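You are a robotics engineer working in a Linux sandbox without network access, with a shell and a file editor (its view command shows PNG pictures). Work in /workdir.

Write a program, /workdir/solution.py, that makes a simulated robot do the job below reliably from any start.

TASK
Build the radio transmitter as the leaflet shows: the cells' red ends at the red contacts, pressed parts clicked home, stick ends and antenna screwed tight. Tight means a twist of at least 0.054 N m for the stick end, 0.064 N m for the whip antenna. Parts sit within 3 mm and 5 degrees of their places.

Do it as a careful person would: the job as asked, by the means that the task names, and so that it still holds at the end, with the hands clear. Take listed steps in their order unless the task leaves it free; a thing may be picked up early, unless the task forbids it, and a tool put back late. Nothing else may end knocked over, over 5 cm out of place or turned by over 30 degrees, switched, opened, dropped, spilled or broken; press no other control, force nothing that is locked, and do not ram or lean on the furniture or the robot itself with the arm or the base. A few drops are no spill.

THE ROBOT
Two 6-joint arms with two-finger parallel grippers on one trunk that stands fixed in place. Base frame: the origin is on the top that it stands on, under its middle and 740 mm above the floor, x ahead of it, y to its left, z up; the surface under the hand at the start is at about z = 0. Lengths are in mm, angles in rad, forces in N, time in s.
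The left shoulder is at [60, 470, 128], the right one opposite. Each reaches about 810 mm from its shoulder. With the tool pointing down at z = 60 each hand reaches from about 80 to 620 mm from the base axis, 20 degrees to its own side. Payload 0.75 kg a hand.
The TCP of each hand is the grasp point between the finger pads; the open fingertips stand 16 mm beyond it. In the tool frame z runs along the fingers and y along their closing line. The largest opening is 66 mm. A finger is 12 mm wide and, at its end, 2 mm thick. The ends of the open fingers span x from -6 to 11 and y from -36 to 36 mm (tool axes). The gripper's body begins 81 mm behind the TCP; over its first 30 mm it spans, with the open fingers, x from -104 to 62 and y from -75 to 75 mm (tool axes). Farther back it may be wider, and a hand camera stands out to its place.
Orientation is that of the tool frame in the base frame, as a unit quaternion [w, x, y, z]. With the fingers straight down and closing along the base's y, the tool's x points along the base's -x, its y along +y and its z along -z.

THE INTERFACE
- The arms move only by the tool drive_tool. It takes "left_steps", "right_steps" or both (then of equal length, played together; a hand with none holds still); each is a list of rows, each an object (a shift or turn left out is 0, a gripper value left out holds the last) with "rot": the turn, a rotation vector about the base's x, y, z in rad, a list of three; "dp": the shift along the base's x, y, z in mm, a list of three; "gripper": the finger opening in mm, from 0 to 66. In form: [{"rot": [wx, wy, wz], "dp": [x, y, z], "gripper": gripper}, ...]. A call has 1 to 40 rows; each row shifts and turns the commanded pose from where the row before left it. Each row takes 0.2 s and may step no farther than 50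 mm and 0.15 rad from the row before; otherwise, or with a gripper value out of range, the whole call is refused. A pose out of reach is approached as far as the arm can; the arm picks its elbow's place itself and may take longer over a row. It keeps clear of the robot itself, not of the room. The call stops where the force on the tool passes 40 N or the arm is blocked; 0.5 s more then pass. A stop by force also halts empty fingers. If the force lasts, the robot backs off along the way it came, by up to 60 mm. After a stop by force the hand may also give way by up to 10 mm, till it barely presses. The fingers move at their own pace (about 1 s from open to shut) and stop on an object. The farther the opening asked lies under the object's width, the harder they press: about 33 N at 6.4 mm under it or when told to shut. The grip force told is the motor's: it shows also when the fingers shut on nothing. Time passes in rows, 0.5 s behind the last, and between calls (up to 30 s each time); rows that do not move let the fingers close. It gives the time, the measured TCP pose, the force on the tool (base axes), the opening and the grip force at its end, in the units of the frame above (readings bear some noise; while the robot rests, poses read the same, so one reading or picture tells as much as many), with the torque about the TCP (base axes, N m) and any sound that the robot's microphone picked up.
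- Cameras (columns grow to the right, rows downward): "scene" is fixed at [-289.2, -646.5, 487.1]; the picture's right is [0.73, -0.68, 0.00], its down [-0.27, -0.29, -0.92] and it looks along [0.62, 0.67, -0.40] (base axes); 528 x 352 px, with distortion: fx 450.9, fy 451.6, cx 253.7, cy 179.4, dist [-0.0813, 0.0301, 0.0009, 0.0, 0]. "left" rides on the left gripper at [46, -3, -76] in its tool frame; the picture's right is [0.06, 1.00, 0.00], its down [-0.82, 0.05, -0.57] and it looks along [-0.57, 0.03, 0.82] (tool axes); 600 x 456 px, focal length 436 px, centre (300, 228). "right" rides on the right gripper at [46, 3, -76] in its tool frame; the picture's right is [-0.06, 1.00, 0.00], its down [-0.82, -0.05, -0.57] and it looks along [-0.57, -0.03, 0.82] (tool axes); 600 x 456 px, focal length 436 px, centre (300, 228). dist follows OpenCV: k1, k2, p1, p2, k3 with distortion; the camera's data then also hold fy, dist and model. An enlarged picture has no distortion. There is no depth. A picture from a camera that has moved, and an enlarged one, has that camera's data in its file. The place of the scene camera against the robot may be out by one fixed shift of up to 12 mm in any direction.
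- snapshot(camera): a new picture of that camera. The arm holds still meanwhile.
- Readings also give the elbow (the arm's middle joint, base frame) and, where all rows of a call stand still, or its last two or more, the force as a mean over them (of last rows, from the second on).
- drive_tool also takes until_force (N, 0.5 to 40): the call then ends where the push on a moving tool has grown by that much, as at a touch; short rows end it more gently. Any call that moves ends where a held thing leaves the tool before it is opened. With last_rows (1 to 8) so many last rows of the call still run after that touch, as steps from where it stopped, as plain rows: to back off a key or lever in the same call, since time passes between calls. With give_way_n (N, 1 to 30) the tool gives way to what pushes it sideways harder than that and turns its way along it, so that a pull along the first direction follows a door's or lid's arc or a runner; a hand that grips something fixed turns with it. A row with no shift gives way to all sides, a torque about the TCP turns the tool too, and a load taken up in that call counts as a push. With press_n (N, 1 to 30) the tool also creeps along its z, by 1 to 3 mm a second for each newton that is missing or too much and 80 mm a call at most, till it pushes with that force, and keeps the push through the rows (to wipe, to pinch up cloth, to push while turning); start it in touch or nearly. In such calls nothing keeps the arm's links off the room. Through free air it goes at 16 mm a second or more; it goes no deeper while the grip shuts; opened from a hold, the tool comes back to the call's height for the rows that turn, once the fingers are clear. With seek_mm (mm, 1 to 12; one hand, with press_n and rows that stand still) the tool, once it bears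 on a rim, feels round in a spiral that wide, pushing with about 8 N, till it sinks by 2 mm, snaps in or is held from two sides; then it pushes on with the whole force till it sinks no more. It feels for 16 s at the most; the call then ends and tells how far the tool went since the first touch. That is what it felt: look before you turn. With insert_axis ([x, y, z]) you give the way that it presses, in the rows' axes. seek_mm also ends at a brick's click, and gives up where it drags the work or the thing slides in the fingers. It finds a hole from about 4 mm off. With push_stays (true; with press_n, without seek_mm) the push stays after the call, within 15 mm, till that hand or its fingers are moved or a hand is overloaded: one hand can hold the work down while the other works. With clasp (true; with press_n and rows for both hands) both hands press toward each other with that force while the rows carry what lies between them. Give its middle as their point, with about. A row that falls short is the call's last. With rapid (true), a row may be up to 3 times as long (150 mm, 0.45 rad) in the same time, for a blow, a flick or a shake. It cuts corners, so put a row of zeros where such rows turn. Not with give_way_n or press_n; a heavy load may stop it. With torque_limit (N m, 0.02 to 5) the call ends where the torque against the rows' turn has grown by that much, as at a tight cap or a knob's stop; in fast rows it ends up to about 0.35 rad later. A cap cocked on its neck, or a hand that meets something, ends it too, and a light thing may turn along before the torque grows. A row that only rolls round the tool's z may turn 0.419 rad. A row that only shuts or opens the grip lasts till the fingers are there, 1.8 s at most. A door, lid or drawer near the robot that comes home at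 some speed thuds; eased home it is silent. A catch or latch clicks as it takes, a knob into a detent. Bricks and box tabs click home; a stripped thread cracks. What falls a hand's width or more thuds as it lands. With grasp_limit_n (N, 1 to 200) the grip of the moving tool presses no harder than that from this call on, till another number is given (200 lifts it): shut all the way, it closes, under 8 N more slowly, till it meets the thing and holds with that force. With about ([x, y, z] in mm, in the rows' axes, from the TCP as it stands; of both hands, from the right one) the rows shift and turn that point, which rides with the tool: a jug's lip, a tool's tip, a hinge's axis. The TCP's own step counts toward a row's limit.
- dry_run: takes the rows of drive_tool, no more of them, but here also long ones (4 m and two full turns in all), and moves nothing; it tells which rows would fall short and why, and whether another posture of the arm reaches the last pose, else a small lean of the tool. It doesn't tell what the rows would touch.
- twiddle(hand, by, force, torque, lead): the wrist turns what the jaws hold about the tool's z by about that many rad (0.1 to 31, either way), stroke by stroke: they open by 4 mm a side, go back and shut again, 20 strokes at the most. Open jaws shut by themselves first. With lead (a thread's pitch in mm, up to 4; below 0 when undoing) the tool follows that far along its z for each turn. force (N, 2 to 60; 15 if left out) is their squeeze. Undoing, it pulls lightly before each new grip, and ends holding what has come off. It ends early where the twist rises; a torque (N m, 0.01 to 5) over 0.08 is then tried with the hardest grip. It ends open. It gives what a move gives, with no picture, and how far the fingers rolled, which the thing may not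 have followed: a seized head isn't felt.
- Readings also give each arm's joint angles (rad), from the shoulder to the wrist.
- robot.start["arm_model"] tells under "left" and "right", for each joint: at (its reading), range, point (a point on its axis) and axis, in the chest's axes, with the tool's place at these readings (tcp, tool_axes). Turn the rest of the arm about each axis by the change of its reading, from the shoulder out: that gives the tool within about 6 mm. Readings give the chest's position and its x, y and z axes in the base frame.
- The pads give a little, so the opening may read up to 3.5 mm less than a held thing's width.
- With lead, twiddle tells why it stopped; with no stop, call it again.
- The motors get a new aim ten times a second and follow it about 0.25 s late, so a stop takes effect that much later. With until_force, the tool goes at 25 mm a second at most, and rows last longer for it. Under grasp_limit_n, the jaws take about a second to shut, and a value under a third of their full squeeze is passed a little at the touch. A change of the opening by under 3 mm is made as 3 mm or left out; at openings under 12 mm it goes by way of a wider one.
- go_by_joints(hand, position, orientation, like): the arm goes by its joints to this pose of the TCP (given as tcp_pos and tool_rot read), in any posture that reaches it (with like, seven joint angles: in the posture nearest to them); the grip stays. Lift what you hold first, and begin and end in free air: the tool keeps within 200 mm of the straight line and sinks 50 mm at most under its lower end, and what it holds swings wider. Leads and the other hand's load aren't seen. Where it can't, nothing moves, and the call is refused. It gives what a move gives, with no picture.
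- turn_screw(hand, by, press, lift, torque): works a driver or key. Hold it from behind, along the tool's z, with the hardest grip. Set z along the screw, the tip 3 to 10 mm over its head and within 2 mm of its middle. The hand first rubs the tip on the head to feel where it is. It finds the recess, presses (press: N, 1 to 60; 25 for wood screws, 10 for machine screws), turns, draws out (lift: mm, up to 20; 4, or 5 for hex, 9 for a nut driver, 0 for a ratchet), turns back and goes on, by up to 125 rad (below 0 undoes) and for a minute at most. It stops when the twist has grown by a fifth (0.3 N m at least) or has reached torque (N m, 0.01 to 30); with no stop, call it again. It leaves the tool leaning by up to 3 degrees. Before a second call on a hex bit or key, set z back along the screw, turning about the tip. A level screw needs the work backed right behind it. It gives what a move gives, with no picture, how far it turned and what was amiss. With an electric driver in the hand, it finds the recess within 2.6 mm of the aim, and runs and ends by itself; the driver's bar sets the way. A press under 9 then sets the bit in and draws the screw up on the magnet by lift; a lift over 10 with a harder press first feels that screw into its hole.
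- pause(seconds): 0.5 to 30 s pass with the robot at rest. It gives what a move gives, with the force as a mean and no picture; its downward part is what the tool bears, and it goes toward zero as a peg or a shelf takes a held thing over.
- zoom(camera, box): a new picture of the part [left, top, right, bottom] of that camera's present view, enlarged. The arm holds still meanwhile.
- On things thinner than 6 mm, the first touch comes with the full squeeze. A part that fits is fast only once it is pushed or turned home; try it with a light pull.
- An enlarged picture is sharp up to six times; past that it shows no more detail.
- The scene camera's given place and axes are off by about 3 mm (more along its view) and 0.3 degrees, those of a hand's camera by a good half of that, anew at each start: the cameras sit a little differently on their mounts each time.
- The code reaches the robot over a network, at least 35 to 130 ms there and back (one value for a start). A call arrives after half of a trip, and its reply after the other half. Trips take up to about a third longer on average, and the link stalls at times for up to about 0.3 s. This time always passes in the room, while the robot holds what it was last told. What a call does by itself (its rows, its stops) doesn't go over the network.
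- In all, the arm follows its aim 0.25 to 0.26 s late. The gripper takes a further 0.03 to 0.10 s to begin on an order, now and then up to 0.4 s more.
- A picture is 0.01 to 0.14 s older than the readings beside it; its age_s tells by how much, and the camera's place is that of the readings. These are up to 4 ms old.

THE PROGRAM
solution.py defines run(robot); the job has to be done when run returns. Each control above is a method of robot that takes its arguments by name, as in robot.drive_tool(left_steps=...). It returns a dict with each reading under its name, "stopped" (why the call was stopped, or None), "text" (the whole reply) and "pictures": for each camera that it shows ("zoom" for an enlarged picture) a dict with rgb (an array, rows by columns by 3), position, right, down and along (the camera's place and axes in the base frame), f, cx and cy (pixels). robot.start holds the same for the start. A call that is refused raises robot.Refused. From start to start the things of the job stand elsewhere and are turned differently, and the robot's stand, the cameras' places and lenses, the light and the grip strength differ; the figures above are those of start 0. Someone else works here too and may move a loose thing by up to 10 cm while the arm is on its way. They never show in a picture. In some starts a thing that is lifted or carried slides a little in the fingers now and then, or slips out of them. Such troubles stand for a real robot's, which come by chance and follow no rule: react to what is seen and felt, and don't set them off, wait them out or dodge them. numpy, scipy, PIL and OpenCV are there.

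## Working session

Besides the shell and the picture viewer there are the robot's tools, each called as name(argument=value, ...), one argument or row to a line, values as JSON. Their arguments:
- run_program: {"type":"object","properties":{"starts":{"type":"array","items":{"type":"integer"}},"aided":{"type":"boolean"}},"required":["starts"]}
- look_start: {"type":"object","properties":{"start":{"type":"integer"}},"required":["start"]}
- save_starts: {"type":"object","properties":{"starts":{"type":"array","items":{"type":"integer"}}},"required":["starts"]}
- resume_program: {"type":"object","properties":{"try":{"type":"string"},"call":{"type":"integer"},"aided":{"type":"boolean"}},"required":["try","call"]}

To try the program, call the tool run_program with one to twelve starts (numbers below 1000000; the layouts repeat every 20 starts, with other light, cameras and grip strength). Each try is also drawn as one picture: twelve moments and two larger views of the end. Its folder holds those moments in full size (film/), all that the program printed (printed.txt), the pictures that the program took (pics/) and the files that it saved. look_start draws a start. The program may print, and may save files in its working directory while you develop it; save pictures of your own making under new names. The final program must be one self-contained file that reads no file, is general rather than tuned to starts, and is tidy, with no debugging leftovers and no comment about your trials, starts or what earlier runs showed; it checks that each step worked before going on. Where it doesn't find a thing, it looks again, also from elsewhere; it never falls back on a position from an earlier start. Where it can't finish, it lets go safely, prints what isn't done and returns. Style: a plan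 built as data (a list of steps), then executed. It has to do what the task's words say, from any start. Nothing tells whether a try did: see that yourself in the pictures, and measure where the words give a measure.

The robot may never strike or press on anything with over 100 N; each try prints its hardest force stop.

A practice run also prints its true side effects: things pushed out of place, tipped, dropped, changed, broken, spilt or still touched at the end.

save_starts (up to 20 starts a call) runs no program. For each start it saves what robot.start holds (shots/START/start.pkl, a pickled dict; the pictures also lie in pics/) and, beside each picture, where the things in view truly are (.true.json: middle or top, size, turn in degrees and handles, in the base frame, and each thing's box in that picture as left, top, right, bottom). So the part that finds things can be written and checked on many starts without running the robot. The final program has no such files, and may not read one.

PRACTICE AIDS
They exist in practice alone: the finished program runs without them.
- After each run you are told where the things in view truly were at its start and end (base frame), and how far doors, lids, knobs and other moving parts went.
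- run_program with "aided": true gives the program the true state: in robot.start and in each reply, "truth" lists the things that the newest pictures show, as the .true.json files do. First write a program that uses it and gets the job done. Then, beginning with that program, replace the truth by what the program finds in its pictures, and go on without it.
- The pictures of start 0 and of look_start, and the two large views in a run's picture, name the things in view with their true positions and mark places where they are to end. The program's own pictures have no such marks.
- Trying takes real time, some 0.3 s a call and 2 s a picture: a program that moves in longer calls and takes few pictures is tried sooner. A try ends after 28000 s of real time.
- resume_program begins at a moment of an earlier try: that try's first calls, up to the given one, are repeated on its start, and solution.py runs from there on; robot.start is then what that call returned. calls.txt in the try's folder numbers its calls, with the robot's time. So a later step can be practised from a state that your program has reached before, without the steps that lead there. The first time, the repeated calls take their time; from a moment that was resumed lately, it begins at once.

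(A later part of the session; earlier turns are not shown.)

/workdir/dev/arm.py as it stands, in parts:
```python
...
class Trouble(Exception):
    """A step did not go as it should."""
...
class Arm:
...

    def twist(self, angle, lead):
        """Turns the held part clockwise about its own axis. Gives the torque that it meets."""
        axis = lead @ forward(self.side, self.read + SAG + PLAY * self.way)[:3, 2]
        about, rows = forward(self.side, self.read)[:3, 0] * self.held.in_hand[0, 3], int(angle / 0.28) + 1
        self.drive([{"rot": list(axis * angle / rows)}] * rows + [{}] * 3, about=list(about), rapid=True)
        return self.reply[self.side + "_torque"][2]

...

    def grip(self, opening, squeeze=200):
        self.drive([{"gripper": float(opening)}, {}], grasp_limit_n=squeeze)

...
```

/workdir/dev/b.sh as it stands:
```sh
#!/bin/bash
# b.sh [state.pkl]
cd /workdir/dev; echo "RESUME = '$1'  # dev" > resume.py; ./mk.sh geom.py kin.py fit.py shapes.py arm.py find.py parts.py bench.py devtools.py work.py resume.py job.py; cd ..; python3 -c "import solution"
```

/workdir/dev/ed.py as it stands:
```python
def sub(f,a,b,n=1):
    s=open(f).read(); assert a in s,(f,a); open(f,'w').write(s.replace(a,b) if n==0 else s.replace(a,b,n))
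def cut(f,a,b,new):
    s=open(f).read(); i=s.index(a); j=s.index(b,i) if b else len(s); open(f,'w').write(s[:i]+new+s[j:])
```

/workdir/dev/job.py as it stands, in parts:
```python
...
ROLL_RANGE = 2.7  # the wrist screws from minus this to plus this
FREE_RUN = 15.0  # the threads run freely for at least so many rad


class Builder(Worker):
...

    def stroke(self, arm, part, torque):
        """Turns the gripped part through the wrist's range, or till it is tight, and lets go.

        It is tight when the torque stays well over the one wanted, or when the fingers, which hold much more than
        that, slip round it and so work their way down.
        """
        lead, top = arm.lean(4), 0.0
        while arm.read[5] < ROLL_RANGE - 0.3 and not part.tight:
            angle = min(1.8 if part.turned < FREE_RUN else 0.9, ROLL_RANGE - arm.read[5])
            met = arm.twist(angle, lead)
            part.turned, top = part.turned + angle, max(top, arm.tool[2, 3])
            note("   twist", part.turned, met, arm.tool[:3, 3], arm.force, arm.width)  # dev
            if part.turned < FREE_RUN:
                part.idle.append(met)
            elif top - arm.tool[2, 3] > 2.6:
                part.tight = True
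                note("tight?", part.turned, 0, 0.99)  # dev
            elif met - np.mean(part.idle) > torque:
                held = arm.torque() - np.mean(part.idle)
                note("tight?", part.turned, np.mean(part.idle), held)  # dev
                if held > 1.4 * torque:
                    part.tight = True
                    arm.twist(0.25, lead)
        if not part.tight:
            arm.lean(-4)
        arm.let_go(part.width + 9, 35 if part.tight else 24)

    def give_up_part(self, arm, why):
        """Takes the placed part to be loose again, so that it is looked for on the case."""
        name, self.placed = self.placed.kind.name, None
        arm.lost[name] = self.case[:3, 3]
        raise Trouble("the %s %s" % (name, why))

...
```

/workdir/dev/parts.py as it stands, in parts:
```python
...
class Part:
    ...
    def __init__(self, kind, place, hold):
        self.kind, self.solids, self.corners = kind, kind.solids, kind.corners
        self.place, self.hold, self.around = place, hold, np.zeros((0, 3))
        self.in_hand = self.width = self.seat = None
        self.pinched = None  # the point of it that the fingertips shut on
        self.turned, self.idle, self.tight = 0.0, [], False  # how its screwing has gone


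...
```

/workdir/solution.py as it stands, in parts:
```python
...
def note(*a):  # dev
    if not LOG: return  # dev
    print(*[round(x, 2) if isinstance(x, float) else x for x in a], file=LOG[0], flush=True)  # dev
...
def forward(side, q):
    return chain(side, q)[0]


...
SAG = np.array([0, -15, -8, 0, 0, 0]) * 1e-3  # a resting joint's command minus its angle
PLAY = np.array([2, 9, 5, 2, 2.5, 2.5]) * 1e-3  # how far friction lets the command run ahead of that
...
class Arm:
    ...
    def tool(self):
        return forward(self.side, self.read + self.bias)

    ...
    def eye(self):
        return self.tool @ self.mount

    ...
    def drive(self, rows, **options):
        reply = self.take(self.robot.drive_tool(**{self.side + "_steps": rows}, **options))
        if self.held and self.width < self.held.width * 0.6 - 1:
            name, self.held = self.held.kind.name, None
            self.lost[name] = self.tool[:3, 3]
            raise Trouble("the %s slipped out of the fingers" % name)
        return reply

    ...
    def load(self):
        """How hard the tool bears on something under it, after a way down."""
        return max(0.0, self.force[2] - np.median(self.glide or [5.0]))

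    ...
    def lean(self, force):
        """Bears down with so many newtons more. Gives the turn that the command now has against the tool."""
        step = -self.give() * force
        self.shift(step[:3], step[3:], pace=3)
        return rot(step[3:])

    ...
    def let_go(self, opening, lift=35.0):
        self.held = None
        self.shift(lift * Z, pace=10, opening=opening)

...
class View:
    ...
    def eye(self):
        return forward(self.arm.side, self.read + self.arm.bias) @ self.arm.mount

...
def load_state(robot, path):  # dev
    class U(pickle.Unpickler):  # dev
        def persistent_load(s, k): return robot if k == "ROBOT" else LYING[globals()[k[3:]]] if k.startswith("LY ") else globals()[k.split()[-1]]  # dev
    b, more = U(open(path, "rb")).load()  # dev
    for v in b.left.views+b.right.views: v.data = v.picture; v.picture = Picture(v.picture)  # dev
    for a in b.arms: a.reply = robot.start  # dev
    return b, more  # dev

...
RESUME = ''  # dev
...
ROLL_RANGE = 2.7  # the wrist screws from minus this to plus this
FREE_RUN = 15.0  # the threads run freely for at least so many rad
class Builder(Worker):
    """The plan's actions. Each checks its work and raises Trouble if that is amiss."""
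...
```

```bash
cd /workdir; python3 - <<'P'
import glob
for d in sorted(glob.glob('/workdir/runs/03[2-7]*')):
    try: L=open(d+'/log.txt').read().splitlines()
    except: continue
    out=None
    for l in L+['=====']:
        w=l.replace('[',' ').replace(']',' ').split()
        if l.startswith('====='):
            if out and len(out)>1: print(d[-11:],' '.join(out))
            out=[l[6:11]]
        elif w and w[0]=='regrip': out.append('|'); z0=None
        elif w and w[0]=='twist':
            t,m,z=float(w[1]),float(w[2]),float(w[5])
            if z0 is None: z0=z
            out.append('%.1f:%.1f(%d)'%(t,z-z0,round(m*100)))
        elif w and w[0]=='tight?': out.append('T%d'%round(100*(float(w[2])+float(w[3]))))
P
ls runs | tail -20; cat runs/037_start69/printed.txt | tail -20
```

```text
032_start41 first | 1.8:0.0(2) 3.6:-0.5(2) 5.4:-1.3(3) | 7.2:0.0(3) 9.0:-0.5(-2) 10.8:-1.2(5) | 12.6:0.0(7) 13.9:-0.5(4) 15.3:-1.0(1) 16.2:-1.0(8) T2 | 17.6:0.0(2) 18.9:-0.7(4) 20.3:-3.0(9) T12
032_start41 secon | 1.8:0.0(6) 3.6:-0.5(5) 5.4:-1.6(4) | 7.2:0.0(9) 9.0:-1.0(0) 10.8:-1.8(-3) | 12.6:0.0(4) 13.9:-0.4(1) 15.3:-0.9(4) 16.2:-1.0(-1) | 17.6:0.0(7) 18.9:-0.1(11) T5 20.3:-2.5(12) T9 21.6:-5.6(16) T15
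032_start41 whip  | 1.8:0.0(5) 3.6:-0.5(6) 5.4:-1.1(-1) | 7.2:0.0(0) 9.0:-0.4(8) 10.8:-1.0(-1) | 12.6:0.0(-2) 13.9:-0.6(0) 15.3:-1.1(1) 16.2:-1.2(1) | 17.6:0.0(0) 18.9:-0.4(13) T12
033_start42 first | 1.8:0.0(2) 3.6:-1.0(7) 5.4:-2.3(1) | 7.2:0.0(2) 9.0:-0.3(1) 10.8:-0.9(5) | 12.6:0.0(9) T4 13.9:-0.3(4) 15.3:-1.0(-2) 16.2:-1.0(5) | 17.6:0.0(4) 18.9:-0.9(7) 20.3:-5.1(19) T16
033_start42 secon | 1.8:0.0(-2) 3.6:-0.8(5) 5.4:-2.1(3) | 7.2:0.0(5) 9.0:-0.7(3) 10.8:-1.7(-2) | 12.6:0.0(4) 13.9:-0.6(2) 15.3:-1.5(5) 16.2:-1.9(-1) | 17.6:0.0(8) 18.9:-0.1(17) T15
033_start42 whip  | 1.8:0.0(7) 3.6:-0.4(-2) 5.4:-1.3(1) | 7.2:0.0(-1) 9.0:-0.8(-3) 10.8:-1.7(3) | 12.6:0.0(7) T5 13.9:-0.2(3) 15.3:-0.9(-1) 16.2:-1.4(5) | 17.6:0.0(5) 18.9:-0.7(15) T12
033_start43 first | 1.8:0.0(4) 3.6:-1.2(2) 5.4:-2.1(5) | 7.2:0.0(6) 9.0:-0.7(3) 10.8:-1.1(-1) | 12.6:0.0(5) 13.9:-0.7(-2) 15.3:-1.4(1) 16.2:-1.6(4) | 17.6:0.0(6) 18.9:-0.8(13) T17
033_start43 secon | 1.8:0.0(11) 3.6:-0.7(5) 5.4:-2.7(-1) | 7.2:0.0(2) 9.0:-0.7(1) 10.8:-1.4(4) | 12.6:0.0(-3) 13.9:0.0(5) 15.3:-1.1(2) 16.2:-1.3(-2) | 17.6:0.0(-1) 18.9:-0.2(6) 20.3:-2.8(4) 21.6:-6.4(4) | 23.0:0.0(18) T15
033_start43 whip  | 1.8:0.0(1) 3.6:-0.8(2) 5.4:-1.4(-1) | 7.2:0.0(5) 9.0:-0.4(0) 10.8:-0.8(-6) | 12.6:0.0(4) 13.9:-0.7(6) 15.3:-1.2(6) 16.2:-1.2(-2) | 17.6:0.0(7) T6 18.9:-0.5(16) T13
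035_start46 first | 1.8:0.0(8) 3.6:-0.9(8) 5.4:-2.0(-1) | 7.2:0.0(7) 9.0:-1.0(7) 10.8:-2.2(3) | 12.6:0.0(5) 13.9:-0.6(5) 15.3:-1.4(5) 16.2:-1.5(4) | 17.6:0.0(8) 18.9:-0.4(17) T15 20.3:-3.2(6) 21.6:-7.2(5) | 23.0:0.0(11) 24.3:-2.1(15) T15
035_start46 secon | 1.8:0.0(5) 3.6:-1.3(11) 5.4:-2.3(-1) | 7.2:0.0(9) 9.0:-0.5(9) 10.8:-1.3(7) | 12.6:0.0(2) 13.9:-0.5(7) 15.3:-1.1(8) 16.2:-1.5(3) | 17.6:0.0(5) 18.9:-0.5(8) 20.3:-2.8(15) T15 21.6:-5.4(0) | 23.0:0.0(5) 24.3:-2.6(22) T16
035_start46 whip  | 1.8:0.0(3) 3.6:-0.4(1) 5.4:-1.2(2) | 7.2:0.0(11) 9.0:-0.6(5) 10.8:-1.5(3) | 12.6:0.0(1) 13.9:-0.5(6) 15.3:-0.9(1) 16.2:-1.4(2) | 17.6:0.0(4) 18.9:-0.3(18) T9 20.3:-2.5(13) T9 21.6:-5.3(34) T28
035_start48 first | 1.8:0.0(-1) 3.6:-1.4(6) 5.4:-3.1(-4) | 7.2:0.0(2) 9.0:0.0(3) 10.8:-0.5(-1) | 12.6:0.0(2) 13.9:-0.6(0) 15.3:-1.3(5) 16.2:-2.0(0) | 17.6:0.0(4) 18.9:-1.8(-3) 20.3:-3.9(2) 21.6:-7.2(10) T8
035_start48 secon | 1.8:0.0(0) 3.6:-0.2(5) 5.4:-0.6(0) | 7.2:0.0(9) 9.0:-0.3(0) 10.8:-1.2(5) | 12.6:0.0(6) 13.9:-0.2(-4) 15.3:-0.9(1) 16.2:-1.3(5) | 17.6:0.0(7) 18.9:-1.0(8) T3 20.3:-2.6(14) T16
035_start49 first | 1.8:0.0(1) 3.6:-0.3(6) 5.4:-1.0(7) | 7.2:0.0(6) 9.0:-0.5(2) 10.8:-0.9(7) | 12.6:0.0(5) 13.9:-0.3(-1) 15.3:-0.6(4) 16.2:-0.8(-3) | 17.6:0.0(-3) 18.9:-0.6(8) 20.3:-2.6(1) 21.6:-4.7(1) | 23.0:0.0(8) 24.3:-3.2(9) 25.7:-4.7(6) | 27.0:0.0(17) T13 28.4:-0.8(18) T17
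037_start50 first | 1.8:0.0(2) 3.6:-0.5(5) 5.4:-1.1(4) | 7.2:0.0(5) 9.0:-0.5(6) 10.8:-1.7(4) | 12.6:0.0(7) 13.9:-0.7(2) 15.3:-0.9(4) 16.2:-1.6(5) | 17.6:0.0(3) 18.9:-0.7(16) T11 20.3:-4.0(5) 21.6:-6.1(3) | 23.0:0.0(13) T14
037_start50 secon | 1.8:0.0(10) 3.6:-0.8(7) 5.4:-1.4(3) | 7.2:0.0(4) 9.0:-0.9(5) 10.8:-1.6(7) | 12.6:0.0(7) 13.9:-0.4(4) 15.3:-0.8(1) 16.2:-1.2(3) | 17.6:0.0(5) 18.9:-0.4(20) T15
037_start50 whip  | 1.8:0.0(7) 3.6:-0.8(8) 5.4:-2.0(5) | 7.2:0.0(9) 9.0:-0.2(11) 10.8:-1.0(2) | 12.6:0.0(0) 13.9:-0.4(6) 15.3:-0.6(3) 16.2:-0.9(7) | 17.6:0.0(6) 18.9:-0.5(19) T21
037_start51 first | 1.8:0.0(5) 3.6:-0.5(3) 5.4:-0.9(3) | 7.2:0.0(3) 9.0:-0.7(-1) 10.8:-1.5(4) | 12.6:0.0(2) 13.9:-0.5(0) 15.3:-1.3(5) 16.2:-1.7(2) | 17.6:0.0(2) 18.9:0.0(20) T16
037_start51 secon | 1.8:0.0(3) 3.6:-1.1(5) 5.4:-2.8(4) | 7.2:0.0(2) 9.0:-0.5(-1) 10.8:-1.6(1) | 12.6:0.0(6) 13.9:-0.1(7) 15.3:-0.9(3) 16.2:-1.4(4) | 17.6:0.0(2) 18.9:-0.7(8) T8 20.3:-3.2(11) T12
037_start51 whip  | 1.8:0.0(3) 3.6:-0.7(9) 5.4:-1.5(5) | 7.2:0.0(4) 9.0:-0.5(6) 10.8:-1.3(7) | 12.6:0.0(0) 13.9:-0.3(3) 15.3:-0.8(4) 16.2:-0.8(5) | 17.6:0.0(-4) 18.9:-1.0(8) 20.3:-3.3(7) 21.6:-4.7(28) T23
037_start52 first | 1.8:0.0(8) 3.6:-1.1(6) 5.4:-2.0(8) | 7.2:0.0(3) 9.0:-0.9(3) 10.8:-1.7(3) | 12.6:0.0(-1) 13.9:0.0(5) 15.3:-0.6(4) 16.2:-0.8(0) | 17.6:0.0(-1) 18.9:-0.4(12) T10 20.3:-2.2(3) 21.6:-4.1(5) | 23.0:0.0(14) T12
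037_start52 secon | 1.8:0.0(4) 3.6:-0.7(6) 5.4:-1.5(2) | 7.2:0.0(4) 9.0:-0.9(0) 10.8:-2.8(6) | 12.6:0.0(3) 13.9:-0.1(3) 15.3:-0.7(6) 16.2:-0.7(1) | 17.6:0.0(5) 18.9:-0.3(14) T13
037_start52 whip  | 1.8:0.0(-2) 3.6:-0.7(8) 5.4:-1.6(5) | 7.2:0.0(6) 9.0:-0.5(-2) 10.8:-1.2(-5) | 12.6:0.0(-2) 13.9:-0.2(3) 15.3:-1.0(6) 16.2:-1.2(-6) | 17.6:0.0(7) 18.9:-0.3(10) T12
037_start53 first | 1.8:0.0(-1) 3.6:-1.3(1) 5.4:-2.0(-1) | 7.2:0.0(5) 9.0:-0.7(3) 10.8:-1.6(1) | 12.6:0.0(4) 13.9:-0.1(3) 15.3:-0.8(2) 16.2:-1.4(3) | 17.6:0.0(3) 18.9:-0.0(16) T15
037_start53 secon | 1.8:0.0(4) 3.6:-0.8(1) 5.4:-3.3(1) | 7.2:0.0(2) 9.0:-0.7(-2) 10.8:-1.2(1) | 12.6:0.0(-3) 13.9:-0.0(3) 15.3:-1.5(3) 16.2:-1.7(5) | 17.6:0.0(4) 18.9:0.4(10) T11
037_start53 whip  | 1.8:0.0(0) 3.6:-1.0(4) 5.4:-1.9(2) | 7.2:0.0(3) 9.0:-0.2(0) 10.8:-0.9(-1) | 12.6:0.0(2) 13.9:-1.1(4) 15.3:-1.8(0) 16.3:-2.9(8) T3 | 17.6:0.0(5) 19.0:-1.5(13) T-1 20.3:-4.4(23) T20
037_start64 first | 1.8:0.0(-2) 3.6:-1.1(2) 5.4:-2.0(4) | 7.2:0.0(0) 9.0:-0.2(3) 10.8:-0.7(2) | 12.6:0.0(3) 13.9:-0.1(6) 15.3:-1.5(2) 16.2:-1.9(-2) | 17.6:0.0(-2) 18.9:0.1(14) T13
037_start64 secon | 1.8:0.0(8) 3.6:-0.3(-1) |
037_start69 first | 1.8:0.0(5) 3.6:-0.5(5) 5.4:-1.2(1) | 7.2:0.0(6) 9.0:-0.3(4) 10.8:-1.0(1) | 12.6:0.0(-1) 13.9:-0.4(1) 15.3:-1.4(2) 16.2:-1.5(1) | 17.6:0.0(6) 18.9:-0.1(18) T14
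037_start69 secon | 1.8:0.0(1) 3.6:-0.5(3) 5.4:-1.3(-4) | 7.2:0.0(4) 9.0:-0.5(0) 10.8:-1.4(2) | 12.6:0.0(2) 13.9:-0.2(2) 15.3:-0.9(-1) 16.2:-1.1(-1) | 17.6:0.0(7) T5 18.9:-1.2(6) 20.3:-3.1(12) T10
037_start69 whip  | 1.8:0.0(4) 3.6:-0.3(4) 5.4:-1.3(5) | 7.2:0.0(6) 9.0:-0.7(-6) 10.8:-1.6(1) | 12.6:0.0(-2) 13.9:-0.4(2) 15.3:-0.7(6) 16.2:-1.0(5) | 17.6:0.0(-1) 18.9:-0.7(7) 20.3:-4.6(9) 21.6:-5.5(12) T8 | 23.0:0.0(13) T10 | 24.3:0.0(2) | 25.7:0.0(8) | 27.0:0.0(13) T10 28.4:-1.0(27) T18
029_start0
030_start0
031_start1
032_start41
033_start42
033_start43
034_start3
035_start44
035_start45
035_start46
035_start47
035_start48
035_start49
036_start3
037_start50
037_start51
037_start52
037_start53
037_start64
037_start69
second cell: the cell may not sit right
whip antenna: the fingers met something beside the whip antenna
whip antenna: the whip antenna slipped out of the fingers
whip antenna: the whip antenna slipped out of the fingers
whip antenna: the whip antenna slipped out of the fingers
the transmitter is built
```

```bash
cd /workdir; awk '/===== whip/,0' runs/037_start69/log.txt | grep -v "   down\|pic \|press" | cut -c1-200; grep -h "^sight" runs/037_start5*/log.txt | wc -l
```

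```text
===== whip antenna real 1029 cpu 45 sim 946.0 MB 338
STATE 14 call 827
candidates 0.0 [(0.64, 0.0, array([ 402., -306.])), (0.48, 7.65, array([ 402., -289.])), (0.45, 7.65, array([ 402., -314.]))]
inspect whip antenna 0.0 [ 402.09 -305.53    3.  ] [ 0.92  0.    0.02  0.07  0.9   0.84 -0.    0.01  0.02  0.86] 0.92 47 [ 401.4  -305.24    2.48] [0.01 0.   2.05]
   painted [0.96 1.  ]
choose 0.29 15.3 [-3.  -0.  19.5] [1. 0. 0.] [ 0.38 -0.92  0.  ] pick alone 0.21
hover [7. 7.] 0.79 107 [-0.77  0.05  1.8  -0.07  0.16  2.99] [ 400.63 -305.19    4.28] [-0.06  0.16  5.04]
gripped 13.6 15.3 [1.1 0.8 6.3]
in hand 0.99 134 [ 0.58 -0.14 -1.98  0.2   1.5  -0.09] [ 2.95 -0.22 17.72] 13.6
sight [0.84] 286 [ 0.58 -0.09 -0.01 -0.11  0.03 -0.01]
in hand 0.93 124 [ 0.01  0.03 -0.11 -0.03 -0.18 -0.01] [ 2.96 -0.19 17.61] 13.6
sight [0.79] 231 [-0.23 -0.03 -0.16  0.04  0.01  0.02]
   aim [ -0.46   0.89 -13.55   0.08   0.33  -0.  ]
sight [0.82] 140 [-0.15 -0.11  0.35 -0.01 -0.04 -0.19]
regrip 13.3 [-0.56 -0.48 -0.91  1.08 -0.76 -0.11]
   twist 1.8 0.04 [257.67 -73.79  54.96] [-1.9 -2.1  6.9] 13.3
   twist 3.6 0.04 [263.29 -76.53  54.66] [ 1.6  5.6 11.4] 13.3
   twist 5.4 0.05 [259.23 -81.2   53.65] [-1.6 -2.1  8.6] 13.3
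sight [0.78] 128 [ 0.04 -0.56  0.14 -0.01 -0.04 -0.21]
regrip 13.3 [ 0.42 -0.11 -0.    1.7  -0.98  0.17]
   twist 7.2 0.06 [258.09 -74.91  56.27] [-0.1  0.1  4.2] 13.3
   twist 9.0 -0.06 [261.8  -77.48  55.57] [ 2.7  4.4 11.5] 13.3
   twist 10.8 0.01 [258.95 -80.62  54.7 ] [ 1.1  2.6 12.3] 13.3
sight [0.76] 132 [ 0.28 -0.56  0.15 -0.02 -0.02 -0.22]
regrip 13.3 [-0.07 -0.31 -0.33  0.57 -0.27  0.2 ]
   twist 12.6 -0.02 [257.61 -74.51  56.01] [-1.  -2.6  6.7] 13.3
   twist 13.95 0.02 [262.11 -75.78  55.6 ] [-1.9 -3.2  7.3] 13.3
   twist 15.3 0.06 [262.24 -80.23  55.27] [ 1.7  3.7 11. ] 13.3
   twist 16.22 0.05 [259.03 -81.31  54.99] [ 1.1  3.4 10.3] 13.3
sight [0.74] 125 [-0.01 -0.22 -0.16  0.   -0.05  0.02]
TROUBLE whip antenna the fingers met something beside the whip antenna
case? right 0.61 0.9 198 [249.85 -24.76   0.79] -170.98
sight [0.73] 121 [ 0.97 -0.03 -0.62  0.01 -0.03 -0.1 ]
regrip 13.3 [-0.22  0.29 -1.32 -0.15 -0.28 -0.34]
   twist 17.57 -0.01 [256.6  -75.76  54.56] [-0.2  0.2  9. ] 13.3
   twist 18.92 0.07 [260.53 -75.74  53.87] [1.3 0.  9.1] 13.9
   twist 20.27 0.09 [260.43 -78.33  50.  ] [4.  8.  7.2] 13.6
   twist 21.62 0.12 [259.08 -81.06  49.07] [5.  9.7 5.8] 13.3
tight? 21.62 0.04 0.04
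sight [0.8] 128 [-0.3  -0.95 -0.05 -0.02 -0.06 -0.53]
regrip 13.3 [-0.2  -0.09 -0.71  1.37 -1.04  0.26]
   twist 22.97 0.13 [249.76 -76.13  54.95] [-0.5  4.   7.2] 12.2
tight? 22.97 0.04 0.06
TROUBLE whip antenna the whip antenna slipped out of the fingers
   SAID right heard: pop, thud
case? right 0.66 0.84 168 [278.07 -73.55   5.46] 120.94
sight [0.46 0.47 0.44] 185 [ 0.72 -0.08  0.1  -0.08  0.02 -1.06]
regrip 13.9 [-1.52 -0.59 -3.46 -0.07 -0.02  0.01]
   twist 24.32 0.02 [221.37 -95.33  56.92] [-1.4  0.4  4. ] 9.2
   SAID right stopped in row 7 (right hand): the held thing left the tool; the commanded pose is now the measured one
TROUBLE whip antenna the whip antenna slipped out of the fingers
case? right 0.61 0.72 152 [262.53 -87.3    4.62] 128.53
sight [0.45 0.48 0.47] 179 [ 0.4  -1.07  0.38 -0.06  0.01 -1.43]
regrip 13.9 [-0.94  0.76 -0.08  0.12  0.27 -0.47]
   twist 25.67 0.08 [ 210.08 -114.98   59.12] [-1.2  4.5  5.7] 13.3
TROUBLE whip antenna the whip antenna slipped out of the fingers
case? right 0.5 0.67 122 [ 259.49 -130.06    5.33] 93.25
sight [0.46 0.53 0.53] 135 [ 0.24 -1.58  0.25 -0.02  0.03 -0.85]
regrip 13.3 [-0.95  0.92 -0.82 -0.06 -0.03  0.44]
   twist 27.02 0.13 [ 199.72 -130.7    58.57] [-0.3  1.6  6.4] 13.9
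tight? 27.02 0.04 0.06
   twist 28.37 0.27 [ 205.24 -133.65   57.61] [-2.3 -4.3  3.5] 13.9
tight? 28.37 0.04 0.14
sight [0.67] 319 [-1.27 -0.89  0.88 -0.05 -0.06  1.26]
set 0.7 97 [ 0.8  -0.03 -0.1  -1.8   2.84 -0.01]
===== end real 1333 cpu 51 sim 1186.3
205
```

```bash
cd /workdir; for d in runs/037_start5? runs/035_start4[689] runs/033*; do echo $d; awk '/===== first stick/,0' $d/log.txt | grep -E "^(=====|sight|tight|set )|twist" | awk '{ if ($1=="twist") {t=$2} else if ($1=="sight") {gsub(/[\[\]]/," "); printf "   [%s yaw %s]", t, $NF} else if ($1=="=====") {printf "\n %s", $2; t=0} }'; echo; done
```

```text
runs/037_start50

 first   [0 yaw -0.13]   [0 yaw 0.04]   [0 yaw -0.05]   [0 yaw -0.01]   [5.4 yaw 0.03]   [10.8 yaw -0.01]   [16.22 yaw 0.01]   [21.62 yaw -0.05]   [22.97 yaw 0.01]
 second   [0 yaw -0.]   [0 yaw -0.03]   [0 yaw -0.13]   [5.4 yaw 0.05]   [10.8 yaw 0.]   [16.23 yaw -0.03]   [18.93 yaw -0.03]
 whip   [0 yaw 0.13]   [0 yaw 0.]   [0 yaw 0.09]   [5.4 yaw -0.41]   [10.8 yaw 0.12]   [16.24 yaw 0.5]   [18.94 yaw -0.35]
 end
runs/037_start51

 first   [0 yaw 0.08]   [0 yaw 0.04]   [0 yaw -0.02]   [0 yaw -0.05]   [5.4 yaw 0.04]   [10.8 yaw 0.]   [16.25 yaw 0.02]   [18.95 yaw -0.09]
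 second   [0 yaw 0.02]   [0 yaw -0.01]   [0 yaw 0.]   [5.4 yaw 0.02]   [10.8 yaw -0.02]   [16.23 yaw 0.05]   [20.28 yaw -0.04]
 whip   [0 yaw 0.]   [0 yaw 0.04]   [0 yaw 0.01]   [5.4 yaw -0.18]   [10.8 yaw -0.06]   [10.8 yaw 0.05]   [16.23 yaw -0.34]   [21.63 yaw -0.09]
 end
runs/037_start52

 first   [0 yaw -0.12]   [0 yaw 0.01]   [0 yaw 0.06]   [5.4 yaw 0.04]   [10.8 yaw -0.02]   [16.22 yaw -0.04]   [21.62 yaw -0.]   [22.97 yaw -0.12]
 second   [0 yaw 0.11]   [0 yaw 0.08]   [0 yaw -0.04]   [5.4 yaw 0.01]   [10.8 yaw 0.04]   [16.22 yaw -0.01]   [18.92 yaw -0.16]
 whip   [0 yaw 0.04]   [0 yaw -0.01]   [0 yaw 0.05]   [5.4 yaw -0.22]   [10.8 yaw -0.1]   [16.23 yaw -0.2]   [18.93 yaw -0.32]
 end
runs/037_start53

 first   [0 yaw 0.]   [0 yaw -0.02]   [0 yaw -0.08]   [5.4 yaw 0.07]   [10.8 yaw -0.01]   [16.23 yaw 0.02]   [18.93 yaw -0.06]
 second   [0 yaw 0.05]   [0 yaw -0.07]   [0 yaw 0.1]   [5.4 yaw 0.02]   [10.8 yaw 0.01]   [16.23 yaw 0.01]   [18.93 yaw -0.12]
 whip   [0 yaw 0.01]   [0 yaw -0.]   [0 yaw 0.06]   [5.4 yaw -0.37]   [10.8 yaw -0.13]   [16.28 yaw 0.08]   [20.33 yaw -0.78]
 end
runs/035_start46

 first   [0 yaw -0.05]   [0 yaw -0.02]   [0 yaw 0.07]   [5.4 yaw 0.01]   [10.8 yaw 0.]   [16.24 yaw -0.03]   [21.64 yaw -0.05]   [24.34 yaw -0.04]
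 second   [0 yaw 0.08]   [0 yaw -0.08]   [0 yaw -0.11]   [5.4 yaw 0.08]   [10.8 yaw -0.05]   [16.23 yaw 0.08]   [21.63 yaw 0.02]   [24.33 yaw -0.1]
 whip   [0 yaw -0.01]   [0 yaw -0.]   [0 yaw 0.13]   [5.4 yaw -0.29]   [10.8 yaw -1.25]   [16.24 yaw -0.5]   [21.64 yaw -1.34]
 end
runs/035_start48

 first   [0 yaw 0.26]   [0 yaw -0.11]   [0 yaw 0.05]   [0 yaw 0.01]   [0 yaw 0.06]   [5.4 yaw -0.02]   [10.8 yaw 0.]   [16.24 yaw 0.03]   [21.64 yaw -0.03]
 second   [0 yaw 0.04]   [0 yaw 0.07]   [0 yaw -0.01]   [5.4 yaw 0.]   [10.8 yaw 0.01]   [16.22 yaw -0.04]
runs/035_start49

 first   [0 yaw 0.09]   [0 yaw -0.06]   [0 yaw 0.12]   [5.4 yaw 0.03]   [10.8 yaw -0.]   [16.22 yaw -0.02]   [21.62 yaw -0.06]   [25.67 yaw -0.16]   [28.37 yaw 0.09]
 second
runs/033_start42

 first   [0 yaw 0.1]   [0 yaw 0.01]   [0 yaw -0.02]   [5.4 yaw 0.01]   [10.8 yaw -0.03]   [16.21 yaw -0.06]   [20.26 yaw -0.04]
 second   [0 yaw 0.06]   [0 yaw 0.05]   [0 yaw -0.05]   [5.4 yaw 0.01]   [10.8 yaw -0.02]   [16.23 yaw 0.04]   [18.93 yaw -0.04]
 whip   [0 yaw 0.01]   [0 yaw 0.01]   [0 yaw -0.3]   [5.4 yaw 0.02]   [10.8 yaw 0.08]   [16.21 yaw 0.]   [18.91 yaw -0.23]
 end
runs/033_start43

 first   [0 yaw 0.2]   [0 yaw -0.02]   [0 yaw -0.04]   [5.4 yaw 0.]   [10.8 yaw 0.02]   [16.23 yaw -0.05]   [18.93 yaw -0.]
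 second   [0 yaw -0.01]   [0 yaw -0.05]   [0 yaw 0.38]   [5.4 yaw -0.03]   [10.8 yaw -0.04]   [16.22 yaw 0.]   [21.62 yaw -0.01]   [22.97 yaw -0.06]
 whip   [0 yaw 0.04]   [0 yaw 0.]   [0 yaw 0.23]   [5.4 yaw -0.29]   [10.8 yaw -0.32]   [16.24 yaw -0.]   [18.94 yaw -0.18]
 end
```

```bash
cd /workdir; grep -l "SAID.*\(torque\|twist\)" runs/*/log.txt runs/*/printed.txt 2>/dev/null | head; grep -h -B2 -A2 "SAID.*\(torque\|twist\)" runs/*/log.txt | cut -c1-220 | head -70; grep -l torque_limit runs/*/calls.txt
```

```text
runs/024_start0/log.txt
runs/026_start0/log.txt
   SAID right fingers rolled: 5.672
   SAID right strokes: 7
   SAID right stopped: the twist at the wrist rose to the torque asked for
tw [ -0.07   4.42 -10.66   1.64   1.48 105.99] [1.4 2.3 0.2] 66.0 the twist at the wrist rose to the torque asked for ['stopped', 'text', 'time', 'chest position', 'chest axes', 'stops so far', 'fingers rolled', 'strokes
      pic 6
--
leaned [227.01 -75.84  54.48] [-2.2 -2.1  7.5] [('trans', [250.0, -26.0, 22.0], 88.0, 0), ('stick', [228.0, -76.0, 52.0], 35.0, 0)]
   -1.65 [225.36 -70.14  53.56] [-1.8 -2.   4.2] [0.21, -0.03, 0.01] 11.3 [('trans', [250.0, -26.0, 22.0], 88.0, 0), ('stick', [228.0, -77.0, 52.0], -27.0, 1)]
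   SAID right stopped in row 4 (right hand): the torque grew by the amount asked; the commanded pose is now the measured one
   -1.23 [226.22 -68.35  54.05] [0.6 1.3 1.2] [-0.13, 0.03, -0.04] 11.3 [('trans', [250.0, -26.0, 22.0], 88.0, 0), ('stick', [228.0, -77.0, 53.0], -52.0, 1)]
STATE tight call 81
```

```bash
cd /workdir/dev; cat > x_stroke.py <<'E'
def _stroke(self, arm, part, torque):
    lead, top, stops = arm.lean(4), 0.0, 0
    while arm.read[5] < ROLL_RANGE - 0.3 and not part.tight:
        roll = arm.read[5]
        angle = min(1.8 if part.turned < FREE_RUN else 0.9, ROLL_RANGE - roll)
        axis = lead @ forward(arm.side, arm.read + SAG + PLAY * arm.way)[:3, 2]
        about, rows = forward(arm.side, arm.read)[:3, 0] * part.in_hand[0, 3], int(angle / 0.14) + 1
        r = arm.drive([{"rot": list(axis * angle / rows)}] * rows + [{}] * 3, about=list(about), torque_limit=0.085)
        part.turned += arm.read[5] - roll
        top = max(top, arm.tool[2, 3])
        note("   twist", part.turned, r[arm.side + "_torque"][2], arm.tool[:3, 3], arm.force, arm.width, "STOP" if r["stopped"] else "", top - arm.tool[2, 3])
        if r["stopped"]:
            lead = np.eye(3)
            stops += part.turned > 17.5
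        if part.turned > 23.5 or stops > 3:
            part.tight = True
    arm.let_go(part.width + 9, 35 if part.tight else 24)
Builder.stroke = _stroke
E
grep STATE ../runs/037_start69/log.txt | tail -4; grep STATE ../runs/037_start53/log.txt | tail -4
./b.sh /workdir/runs/037_start69/state_12.pkl; cat x_stroke.py >> ../solution.py
```

```text
STATE 11 call 502
STATE 12 call 542
STATE 13 call 684
STATE 14 call 827
STATE 11 call 447
STATE 12 call 489
STATE 13 call 628
STATE 14 call 762
```

resume_program(
  try="037_start69",
  call=542,
)

```text
start 69: the program crashed; ended at 592 s after 0 calls; force stops 0; side effects: none; picture: runs/038_start69/film.png
truly, at the start (base frame, mm): transmitter case middle [307.0, -17.0, 22.0], turned -5.0 degrees; red gimbal middle [371.0, -166.0, 28.0], turned -78.0 degrees; blue gimbal middle [388.0, -245.0, 28.0], turned -78.0 degrees; face plate middle [310.0, 242.0, 19.0], turned -110.0 degrees; screen middle [208.0, 302.0, 12.0], turned -107.0 degrees; radio module middle [184.0, 240.0, 14.0], turned -1.0 degrees; trim knob middle [228.0, -209.0, 13.0], turned 95.0 degrees; round cell middle [171.0, -213.0, 9.0], turned -70.0 degrees; stick end middle [324.0, -235.0, 12.0], turned -132.0 degrees; trim knob middle [315.0, -185.0, 13.0], turned 142.0 degrees; whip antenna middle [402.0, -309.0, 40.0], turned -78.0 degrees; gimbal tray middle [317.0, -246.0, 8.0], turned -78.0 degrees; transmitter leaflet middle [575.0, 9.0, 133.0], turned -89.0 degrees; face plate tray middle [270.0, 236.0, 7.0], turned -107.0 degrees
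truly, at the end (base frame, mm): transmitter case middle [254.0, -24.0, 22.0], turned -169.0 degrees; red gimbal middle [307.0, -35.0, 28.0], turned 11.0 degrees; blue gimbal middle [209.0, -54.0, 28.0], turned 101.0 degrees; face plate middle [254.0, -24.0, 36.0], turned -169.0 degrees; screen middle [247.0, 11.0, 39.0], turned -169.0 degrees; trim knob middle [337.0, -63.0, 43.0], turned 131.0 degrees; trim knob middle [192.0, -92.0, 43.0], turned 22.0 degrees; gimbal tray middle [317.0, -246.0, 8.0], turned -78.0 degrees; face plate tray middle [270.0, 236.0, 7.0], turned -107.0 degrees; transmitter leaflet middle [575.0, 9.0, 133.0], turned -89.0 degrees
Traceback (most recent call last):
  File "solution.py", line 1925, in run
    builder = Builder(robot)
  File "solution.py", line 1650, in __init__
    super().__init__(robot)
    ~~~~~~~~~~~~~~~~^^^^^^^
  File "solution.py", line 1237, in __init__
    super().__init__(robot)
    ~~~~~~~~~~~~~~~~^^^^^^^
  File "solution.py", line 1068, in __init__
    self.arms = self.left, self.right = Arm(robot, "left"), Arm(robot, "right")
                                        ~~~^^^^^^^^^^^^^^^
  File "solution.py", line 512, in __init__
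    self.read_mount = inv(forward(side, self.read)) @ camera_of(robot.start["pictures"][side])
                                                                ~~~~~~~~~~~~~~~~~~~~~~~^^^^^^
KeyError: 'left'
```

```bash
cd /workdir/dev; ls ../shots | head -3; python3 - <<'E'
from ed import *
sub('job.py','''    builder = Builder(robot)
''','''    if RESUME: robot.start = dict(robot.start, pictures=pickle.load(open("/workdir/shots/0/start.pkl", "rb"))["pictures"])  # dev
    builder = Builder(robot)
''')
E
./b.sh /workdir/runs/037_start69/state_12.pkl; cat x_stroke.py >> ../solution.py; cd ..; python3 - <<'E'
import solution as s
class R:
    start={}
b,m=s.load_state(R(), '/workdir/runs/037_start69/state_12.pkl'); print(m, b.__dict__.keys(), b.right.__dict__.keys(), b.right.lost)
E
```

```text
0
1
10
{'n': 12} dict_keys(['arms', 'left', 'right', 'case', 'solids', 'points', 'busy', 'aligned', 'mounted', 'tall', 'placed']) dict_keys(['robot', 'side', 'sign', 'bias', 'way', 'glide', 'held', 'heard', 'sightings', 'floor', 'lost', 'views', 'gone', 'stale', 'read', 'width', 'force', 'read_mount', 'mount', 'lens', 'reply']) {}
```

resume_program(
  try="037_start69",
  call=542,
)

```text
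start 69: the program ran to its end; ended at 1172 s after 406 calls; force stops 0; side effects: none; picture: runs/039_start69/film.png
truly, at the start (base frame, mm): transmitter case middle [307.0, -17.0, 22.0], turned -5.0 degrees; red gimbal middle [371.0, -166.0, 28.0], turned -78.0 degrees; blue gimbal middle [388.0, -245.0, 28.0], turned -78.0 degrees; face plate middle [310.0, 242.0, 19.0], turned -110.0 degrees; screen middle [208.0, 302.0, 12.0], turned -107.0 degrees; radio module middle [184.0, 240.0, 14.0], turned -1.0 degrees; trim knob middle [228.0, -209.0, 13.0], turned 95.0 degrees; round cell middle [171.0, -213.0, 9.0], turned -70.0 degrees; stick end middle [324.0, -235.0, 12.0], turned -132.0 degrees; trim knob middle [315.0, -185.0, 13.0], turned 142.0 degrees; whip antenna middle [402.0, -309.0, 40.0], turned -78.0 degrees; gimbal tray middle [317.0, -246.0, 8.0], turned -78.0 degrees; transmitter leaflet middle [575.0, 9.0, 133.0], turned -89.0 degrees; face plate tray middle [270.0, 236.0, 7.0], turned -107.0 degrees
truly, at the end (base frame, mm): transmitter case middle [251.0, -34.0, 22.0], turned -167.0 degrees; red gimbal middle [304.0, -42.0, 28.0], turned 13.0 degrees; blue gimbal middle [207.0, -64.0, 28.0], turned 103.0 degrees; face plate middle [251.0, -34.0, 36.0], turned -167.0 degrees; screen middle [243.0, 1.0, 39.0], turned -167.0 degrees; stick end middle [207.0, -64.0, 52.0], turned -10.0 degrees; trim knob middle [335.0, -70.0, 43.0], turned 133.0 degrees; stick end middle [304.0, -42.0, 52.0], turned 13.0 degrees; trim knob middle [191.0, -103.0, 43.0], turned 23.0 degrees; whip antenna middle [263.0, -86.0, 71.0], turned 58.0 degrees; face plate tray middle [270.0, 236.0, 7.0], turned -107.0 degrees; gimbal tray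 middle [312.0, -247.0, 8.0], turned -79.0 degrees
second stick end: the stick end slipped out of the fingers
the transmitter is built
```

```bash
cd /workdir; grep -E "=====|twist|regrip|TROUBLE|^set |heard" runs/039_start69/log.txt | cut -c1-170
```

```text
===== first stick end real 0 cpu 0 sim 0 MB 221
set down [-0.34  1.11  4.4  -0.22 -0.18  0.08] [0.4 0.4 3.4] stopped in row 5 (right hand): the force on the tool changed by as much as was asked; the commanded pose now 
set down [ 0.96 -0.68  6.78  0.27 -0.26  0.11] [ 0.4  0.5 -1.3] stopped in row 5 (right hand): the force on the tool changed by as much as was asked; the commanded pose n
set 0.75 130 [-0.4   0.44 -0.02  0.33  0.43  0.08]
regrip 10.9 [ 0.21  0.35 -0.38  1.72 -1.32 -0.3 ]
   twist 1.79 0.03 [302.57 -29.54  62.89] [1.4 1.6 7.9] 10.9  0.0
   twist 3.58 0.06 [306.53 -31.32  62.25] [ 0.5 -0.8  6.4] 10.9  0.64
   twist 5.4 0.0 [303.52 -33.72  61.34] [ 0.6 -0.8  6.8] 10.9  1.55
regrip 10.5 [-0.1  -0.28  2.56  0.84 -0.58  0.04]
   twist 7.2 0.03 [302.78 -28.81  66.05] [-1.2 -2.6  4. ] 10.5  0.0
   twist 8.99 0.02 [306.76 -31.04  65.69] [0.2 1.5 4. ] 10.5  0.35
   twist 10.79 0.0 [303.95 -33.27  64.94] [2.3 4.  6.7] 10.5  1.11
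regrip 10.9 [ 0.39 -0.57 -2.43  1.02 -0.81 -0.17]
   twist 12.58 0.06 [302.46 -29.5   61.04] [-2.2 -2.5  4.9] 10.9  0.0
   twist 14.38 -0.01 [307.19 -31.72  60.4 ] [3.5 6.4 7.5] 10.9  0.64
   twist 16.17 0.0 [304.19 -34.23  59.46] [2.  3.8 9.2] 10.9  1.58
regrip 10.9 [-0.17 -0.91 -1.55  1.2  -0.8   0.31]
   twist 17.07 0.05 [300.65 -30.49  61.53] [-2.5 -2.1  4.9] 10.9  0.0
   twist 17.96 0.05 [302.64 -28.05  61.36] [-0.8 -0.5  7.9] 10.9  0.17
   twist 18.64 -0.01 [305.59 -27.41  61.06] [3.5 6.4 3.3] 10.9 STOP 0.47
   twist 19.41 0.02 [307.56 -29.45  60.98] [-1.2 -3.   0. ] 10.9 STOP 0.55
   twist 19.49 -0.02 [308.   -29.71  60.98] [-1.1 -1.4 -0.9] 11.2 STOP 0.55
   twist 20.16 0.05 [310.29 -32.92  60.78] [-0.7 -1.2  1.2] 10.9 STOP 0.75
set 0.53 114 [ 0.74 -0.47  1.12  0.06  0.47 -0.08]
===== second stick end real 280 cpu 6 sim 781.8 MB 324
set down [-0.82  0.53  5.73  0.07 -0.    0.32] [ 0.7 -0.2  0.9] stopped in row 5 (right hand): the force on the tool changed by as much as was asked; the commanded pose n
set down [ 0.83 -0.51  5.83  0.04  0.73 -0.63] [-0.4  1.6 -0.4] stopped in row 3 (right hand): the force on the tool changed by as much as was asked; the commanded pose n
set 0.75 128 [ 0.24  0.56  0.13  0.59 -0.43 -0.01]
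regrip 11.2 [ 0.42 -0.48 -0.86  1.91 -0.99 -0.13]
   twist 1.78 0.04 [204.03 -49.44  61.39] [-0.4 -0.2  5.4] 10.9  0.0
   twist 3.58 0.03 [208.21 -50.25  60.55] [ 1.2  3.2 11.3] 10.9  0.85
   twist 5.39 0.05 [206.1  -53.1   59.61] [ 2.   5.6 10.7] 10.9  1.78
regrip 10.9 [ 0.2  -0.7  -0.89  0.73 -0.68 -0.04]
   twist 7.18 0.04 [203.69 -48.15  61.85] [-0.6 -2.4  7.4] 10.9  0.0
   twist 8.96 0.04 [209.42 -49.93  61.16] [2.9 7.8 8.8] 10.9  0.7
   twist 10.77 0.02 [206.02 -54.73  60.41] [1.5 1.3 7.4] 10.9  1.44
regrip 10.9 [-0.25 -0.31 -2.79  1.61 -0.98 -0.07]
   twist 12.56 0.06 [203.78 -49.52  60.41] [ 0.5 -2.   3.7] 10.9  0.0
   twist 14.35 0.03 [208.89 -50.21  59.93] [1.2 0.8 5.2] 10.9  0.48
   twist 16.16 0.04 [205.51 -54.36  58.7 ] [1.9 0.3 2.9] 10.9  1.71
regrip 10.9 [-0.81 -1.29 -1.14  1.25 -0.67 -0.1 ]
   twist 17.06 0.01 [201.17 -51.29  61.56] [-1.3 -5.   3.9] 10.9  0.0
   twist 17.96 0.08 [203.05 -47.88  61.36] [-1.2 -4.7  5.7] 10.9  0.2
   twist 18.86 0.09 [206.52 -48.32  60.94] [-1.  -5.1  2.2] 11.2  0.62
   twist 19.75 0.07 [208.67 -49.59  59.97] [-0.8 -3.3  4.2] 10.9  1.6
   twist 20.66 0.0 [209.17 -52.77  58.07] [3.1 7.1 6.8] 10.9  3.49
   twist 20.74 0.01 [208.66 -53.14  57.89] [0.4 0.6 0.5] 10.9 STOP 3.67
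   twist 20.82 0.01 [207.81 -53.06  58.02] [0.4 2.7 1. ] 10.9 STOP 3.55
   twist 21.55 0.11 [205.86 -53.44  57.22] [-0.1  2.   0. ] 10.5  4.34
regrip 11.2 [ 0.27  0.06 -1.22  1.4  -0.93  0.06]
   twist 22.22 0.02 [200.22 -51.46  60.38] [-0.3  0.4 -0.3] 10.9 STOP 0.0
   twist 22.34 -0.02 [199.67 -51.08  60.49] [ 0.   1.8 -0.9] 11.2 STOP 0.0
   twist 23.0 -0.01 [199.06 -49.28  61.31] [0.4 2.6 0.1] 10.9 STOP 0.0
TROUBLE second stick end the stick end slipped out of the fingers
set 0.94 146 [-0.59  0.34 -0.32  0.23  0.5  -0.01]
regrip 11.2 [ 0.74  0.09 -0.85  0.08  0.04 -0.22]
   twist 23.58 -0.03 [201.21 -60.34  60.22] [0.8 1.6 1.8] 10.5 STOP 0.0
set 0.76 167 [-0.31 -0.18 -0.15  0.31  0.05 -0.02]
===== whip antenna real 695 cpu 11 sim 1012.4 MB 329
set 0.94 146 [-0.37  0.59  0.2  -0.9  -0.18 -0.12]
regrip 13.3 [-0.57 -0.13 -0.82  0.93 -0.95  0.19]
   twist 1.8 0.01 [259.87 -78.77  54.92] [ 0.8 -1.8  5.1] 13.3  0.0
   twist 3.58 0.02 [264.81 -81.41  54.45] [ 0.8 -1.1 12.9] 13.3  0.48
   twist 5.4 0.03 [260.98 -85.57  54.09] [2.1 1.4 9.7] 13.3  0.83
regrip 13.3 [ 0.1   0.31  0.03  1.35 -1.04 -0.26]
   twist 7.2 -0.01 [259.9  -79.67  55.87] [-1.1 -0.2  6.1] 13.3  0.0
   twist 8.99 -0.06 [263.99 -82.1   55.14] [2.4 3.1 9.8] 13.3  0.73
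   twist 10.79 0.0 [260.92 -85.13  54.18] [ 2.2  4.1 11.5] 13.3  1.69
regrip 13.3 [-1.02 -0.32 -1.05  0.63 -0.69  0.25]
   twist 12.59 0.04 [259.69 -78.59  55.27] [-1.2 -4.2  7.7] 13.3  0.0
   twist 14.37 -0.01 [265.15 -81.54  54.95] [ 0.9 -0.2 10.9] 13.3  0.32
   twist 16.18 -0.02 [260.76 -85.99  54.21] [1.4 2.2 9.6] 13.3  1.06
regrip 13.3 [ 0.13 -0.17 -0.9   1.23 -0.76 -0.2 ]
   twist 17.07 0.03 [258.4  -81.72  55.39] [ 0.2 -0.6  8.2] 13.3  0.0
   twist 17.97 0.03 [260.21 -79.85  55.39] [ 0.3 -0.1  6.4] 13.3  0.0
   twist 18.56 -0.08 [261.98 -79.86  55.15] [-0.4  0.9 -0.9] 13.3 STOP 0.24
   twist 18.57 0.03 [261.93 -79.93  55.22] [ 0.8 -0.3 -0.9] 13.3 STOP 0.17
   twist 18.58 0.0 [261.65 -80.67  55.05] [ 0.1  1.4 -0.5] 13.3 STOP 0.34
   twist 18.59 0.01 [261.75 -80.29  55.04] [ 1.3  1.7 -1.9] 13.3 STOP 0.35
set 0.85 129 [-0.32 -0.67 -0.74  0.22 -0.22 -0.05]
===== end real 1137 cpu 15 sim 1171.6
```

```bash
cd /workdir/dev; rm x_stroke.py; python3 - <<'E'
from ed import *
cut('job.py','    def stroke(self','    def give_up_part','''    def stroke(self, arm, part, torque):
        """Turns the gripped part through the wrist's range, or till it is tight, and lets go.

        It is tight when a torque over the one wanted has stopped the wrist twice, or when the fingers, which hold
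        more than that, slip round it at the thread's end and so work their way down.
        """
        lead, top = arm.lean(4), 0.0
        while arm.read[5] < ROLL_RANGE - 0.3 and not part.tight:
            roll, ending = arm.read[5], part.turned > FREE_RUN
            stopped = arm.twist(min(0.9 if ending else 1.8, ROLL_RANGE - roll), lead, ending * (torque + 0.02))
            part.turned, part.stops, top = part.turned + arm.read[5] - roll, part.stops + stopped, max(top, arm.tool[2, 3])
            part.tight = part.stops > 1 or (part.turned > THREAD and top - arm.tool[2, 3] > 2.8)
            note("   twist", part.turned, arm.reply[arm.side + "_torque"][2], arm.tool[:3, 3], arm.force, arm.width, "STOP" * stopped)  # dev
            if stopped and not part.tight:
                lead = arm.lean(4)
        if not part.tight:
            arm.lean(-4)
        arm.let_go(part.width + 9, 35 if part.tight else 24)

''')
sub('job.py','''FREE_RUN = 15.0  # the threads run freely for at least so many rad
''','''FREE_RUN, THREAD = 15.8, 19.5  # the threads are three turns long: they run freely for so many rad, and end within so many
''')
cut('arm.py','    def twist(self','    def grip(self','''    def twist(self, angle, lead, limit):
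        """Turns the held part clockwise about its own axis; slowly, if a torque limit is given. True if that stops it."""
        axis = lead @ forward(self.side, self.read + SAG + PLAY * self.way)[:3, 2]
        about = forward(self.side, self.read)[:3, 0] * self.held.in_hand[0, 3]
        count, options = (int(angle / 0.14) + 1, {"torque_limit": limit}) if limit else (int(angle / 0.28) + 1, {"rapid": True})
        stopped = self.drive([{"rot": list(axis * angle / count)}] * count + [{}] * 2, about=list(about), **options)["stopped"]
        if stopped and "torque" not in stopped:
            raise Trouble("the %s hand was held up while turning" % self.side)
        return bool(stopped)

''')
sub('parts.py','self.turned, self.idle, self.tight = 0.0, [], False','self.turned, self.stops, self.tight = 0.0, 0, False')
E
cat ed.py; ./b.sh; cat > T.sh <<'E'
#!/bin/bash
python3 - "$@" <<'P'
import re,sys,glob
for n in sys.argv[1:]:
  for d in sorted(glob.glob('/workdir/runs/%s*'%n)):
    try: L=open(d+'/log.txt').read().splitlines()
    except: continue
    out=None
    for l in L+['=====']:
        w=l.replace('[',' ').replace(']',' ').split()
        if l.startswith('====='):
            if out and len(out)>1: print(d[-11:],' '.join(out))
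            out=[l[6:11]] ; z0=None
        elif w and w[0]=='regrip': out.append('|'); z0=None
        elif w and w[0]=='twist':
            t,m,z=float(w[1]),float(w[2]),float(w[5])
            if z0 is None: z0=z
            if t>16.4: out.append('%.1f:%.1f%s'%(t,z-z0,'S' if 'STOP' in l else ''))
        elif w and w[0]=='TROUBLE' and out and len(out)>1: out.append('!'+' '.join(w[-4:]))
P
E
```

```text
def sub(f,a,b,n=1):
    s=open(f).read(); assert a in s,(f,a); open(f,'w').write(s.replace(a,b) if n==0 else s.replace(a,b,n))
def cut(f,a,b,new):
    s=open(f).read(); i=s.index(a); j=s.index(b,i) if b else len(s); open(f,'w').write(s[:i]+new+s[j:])
```

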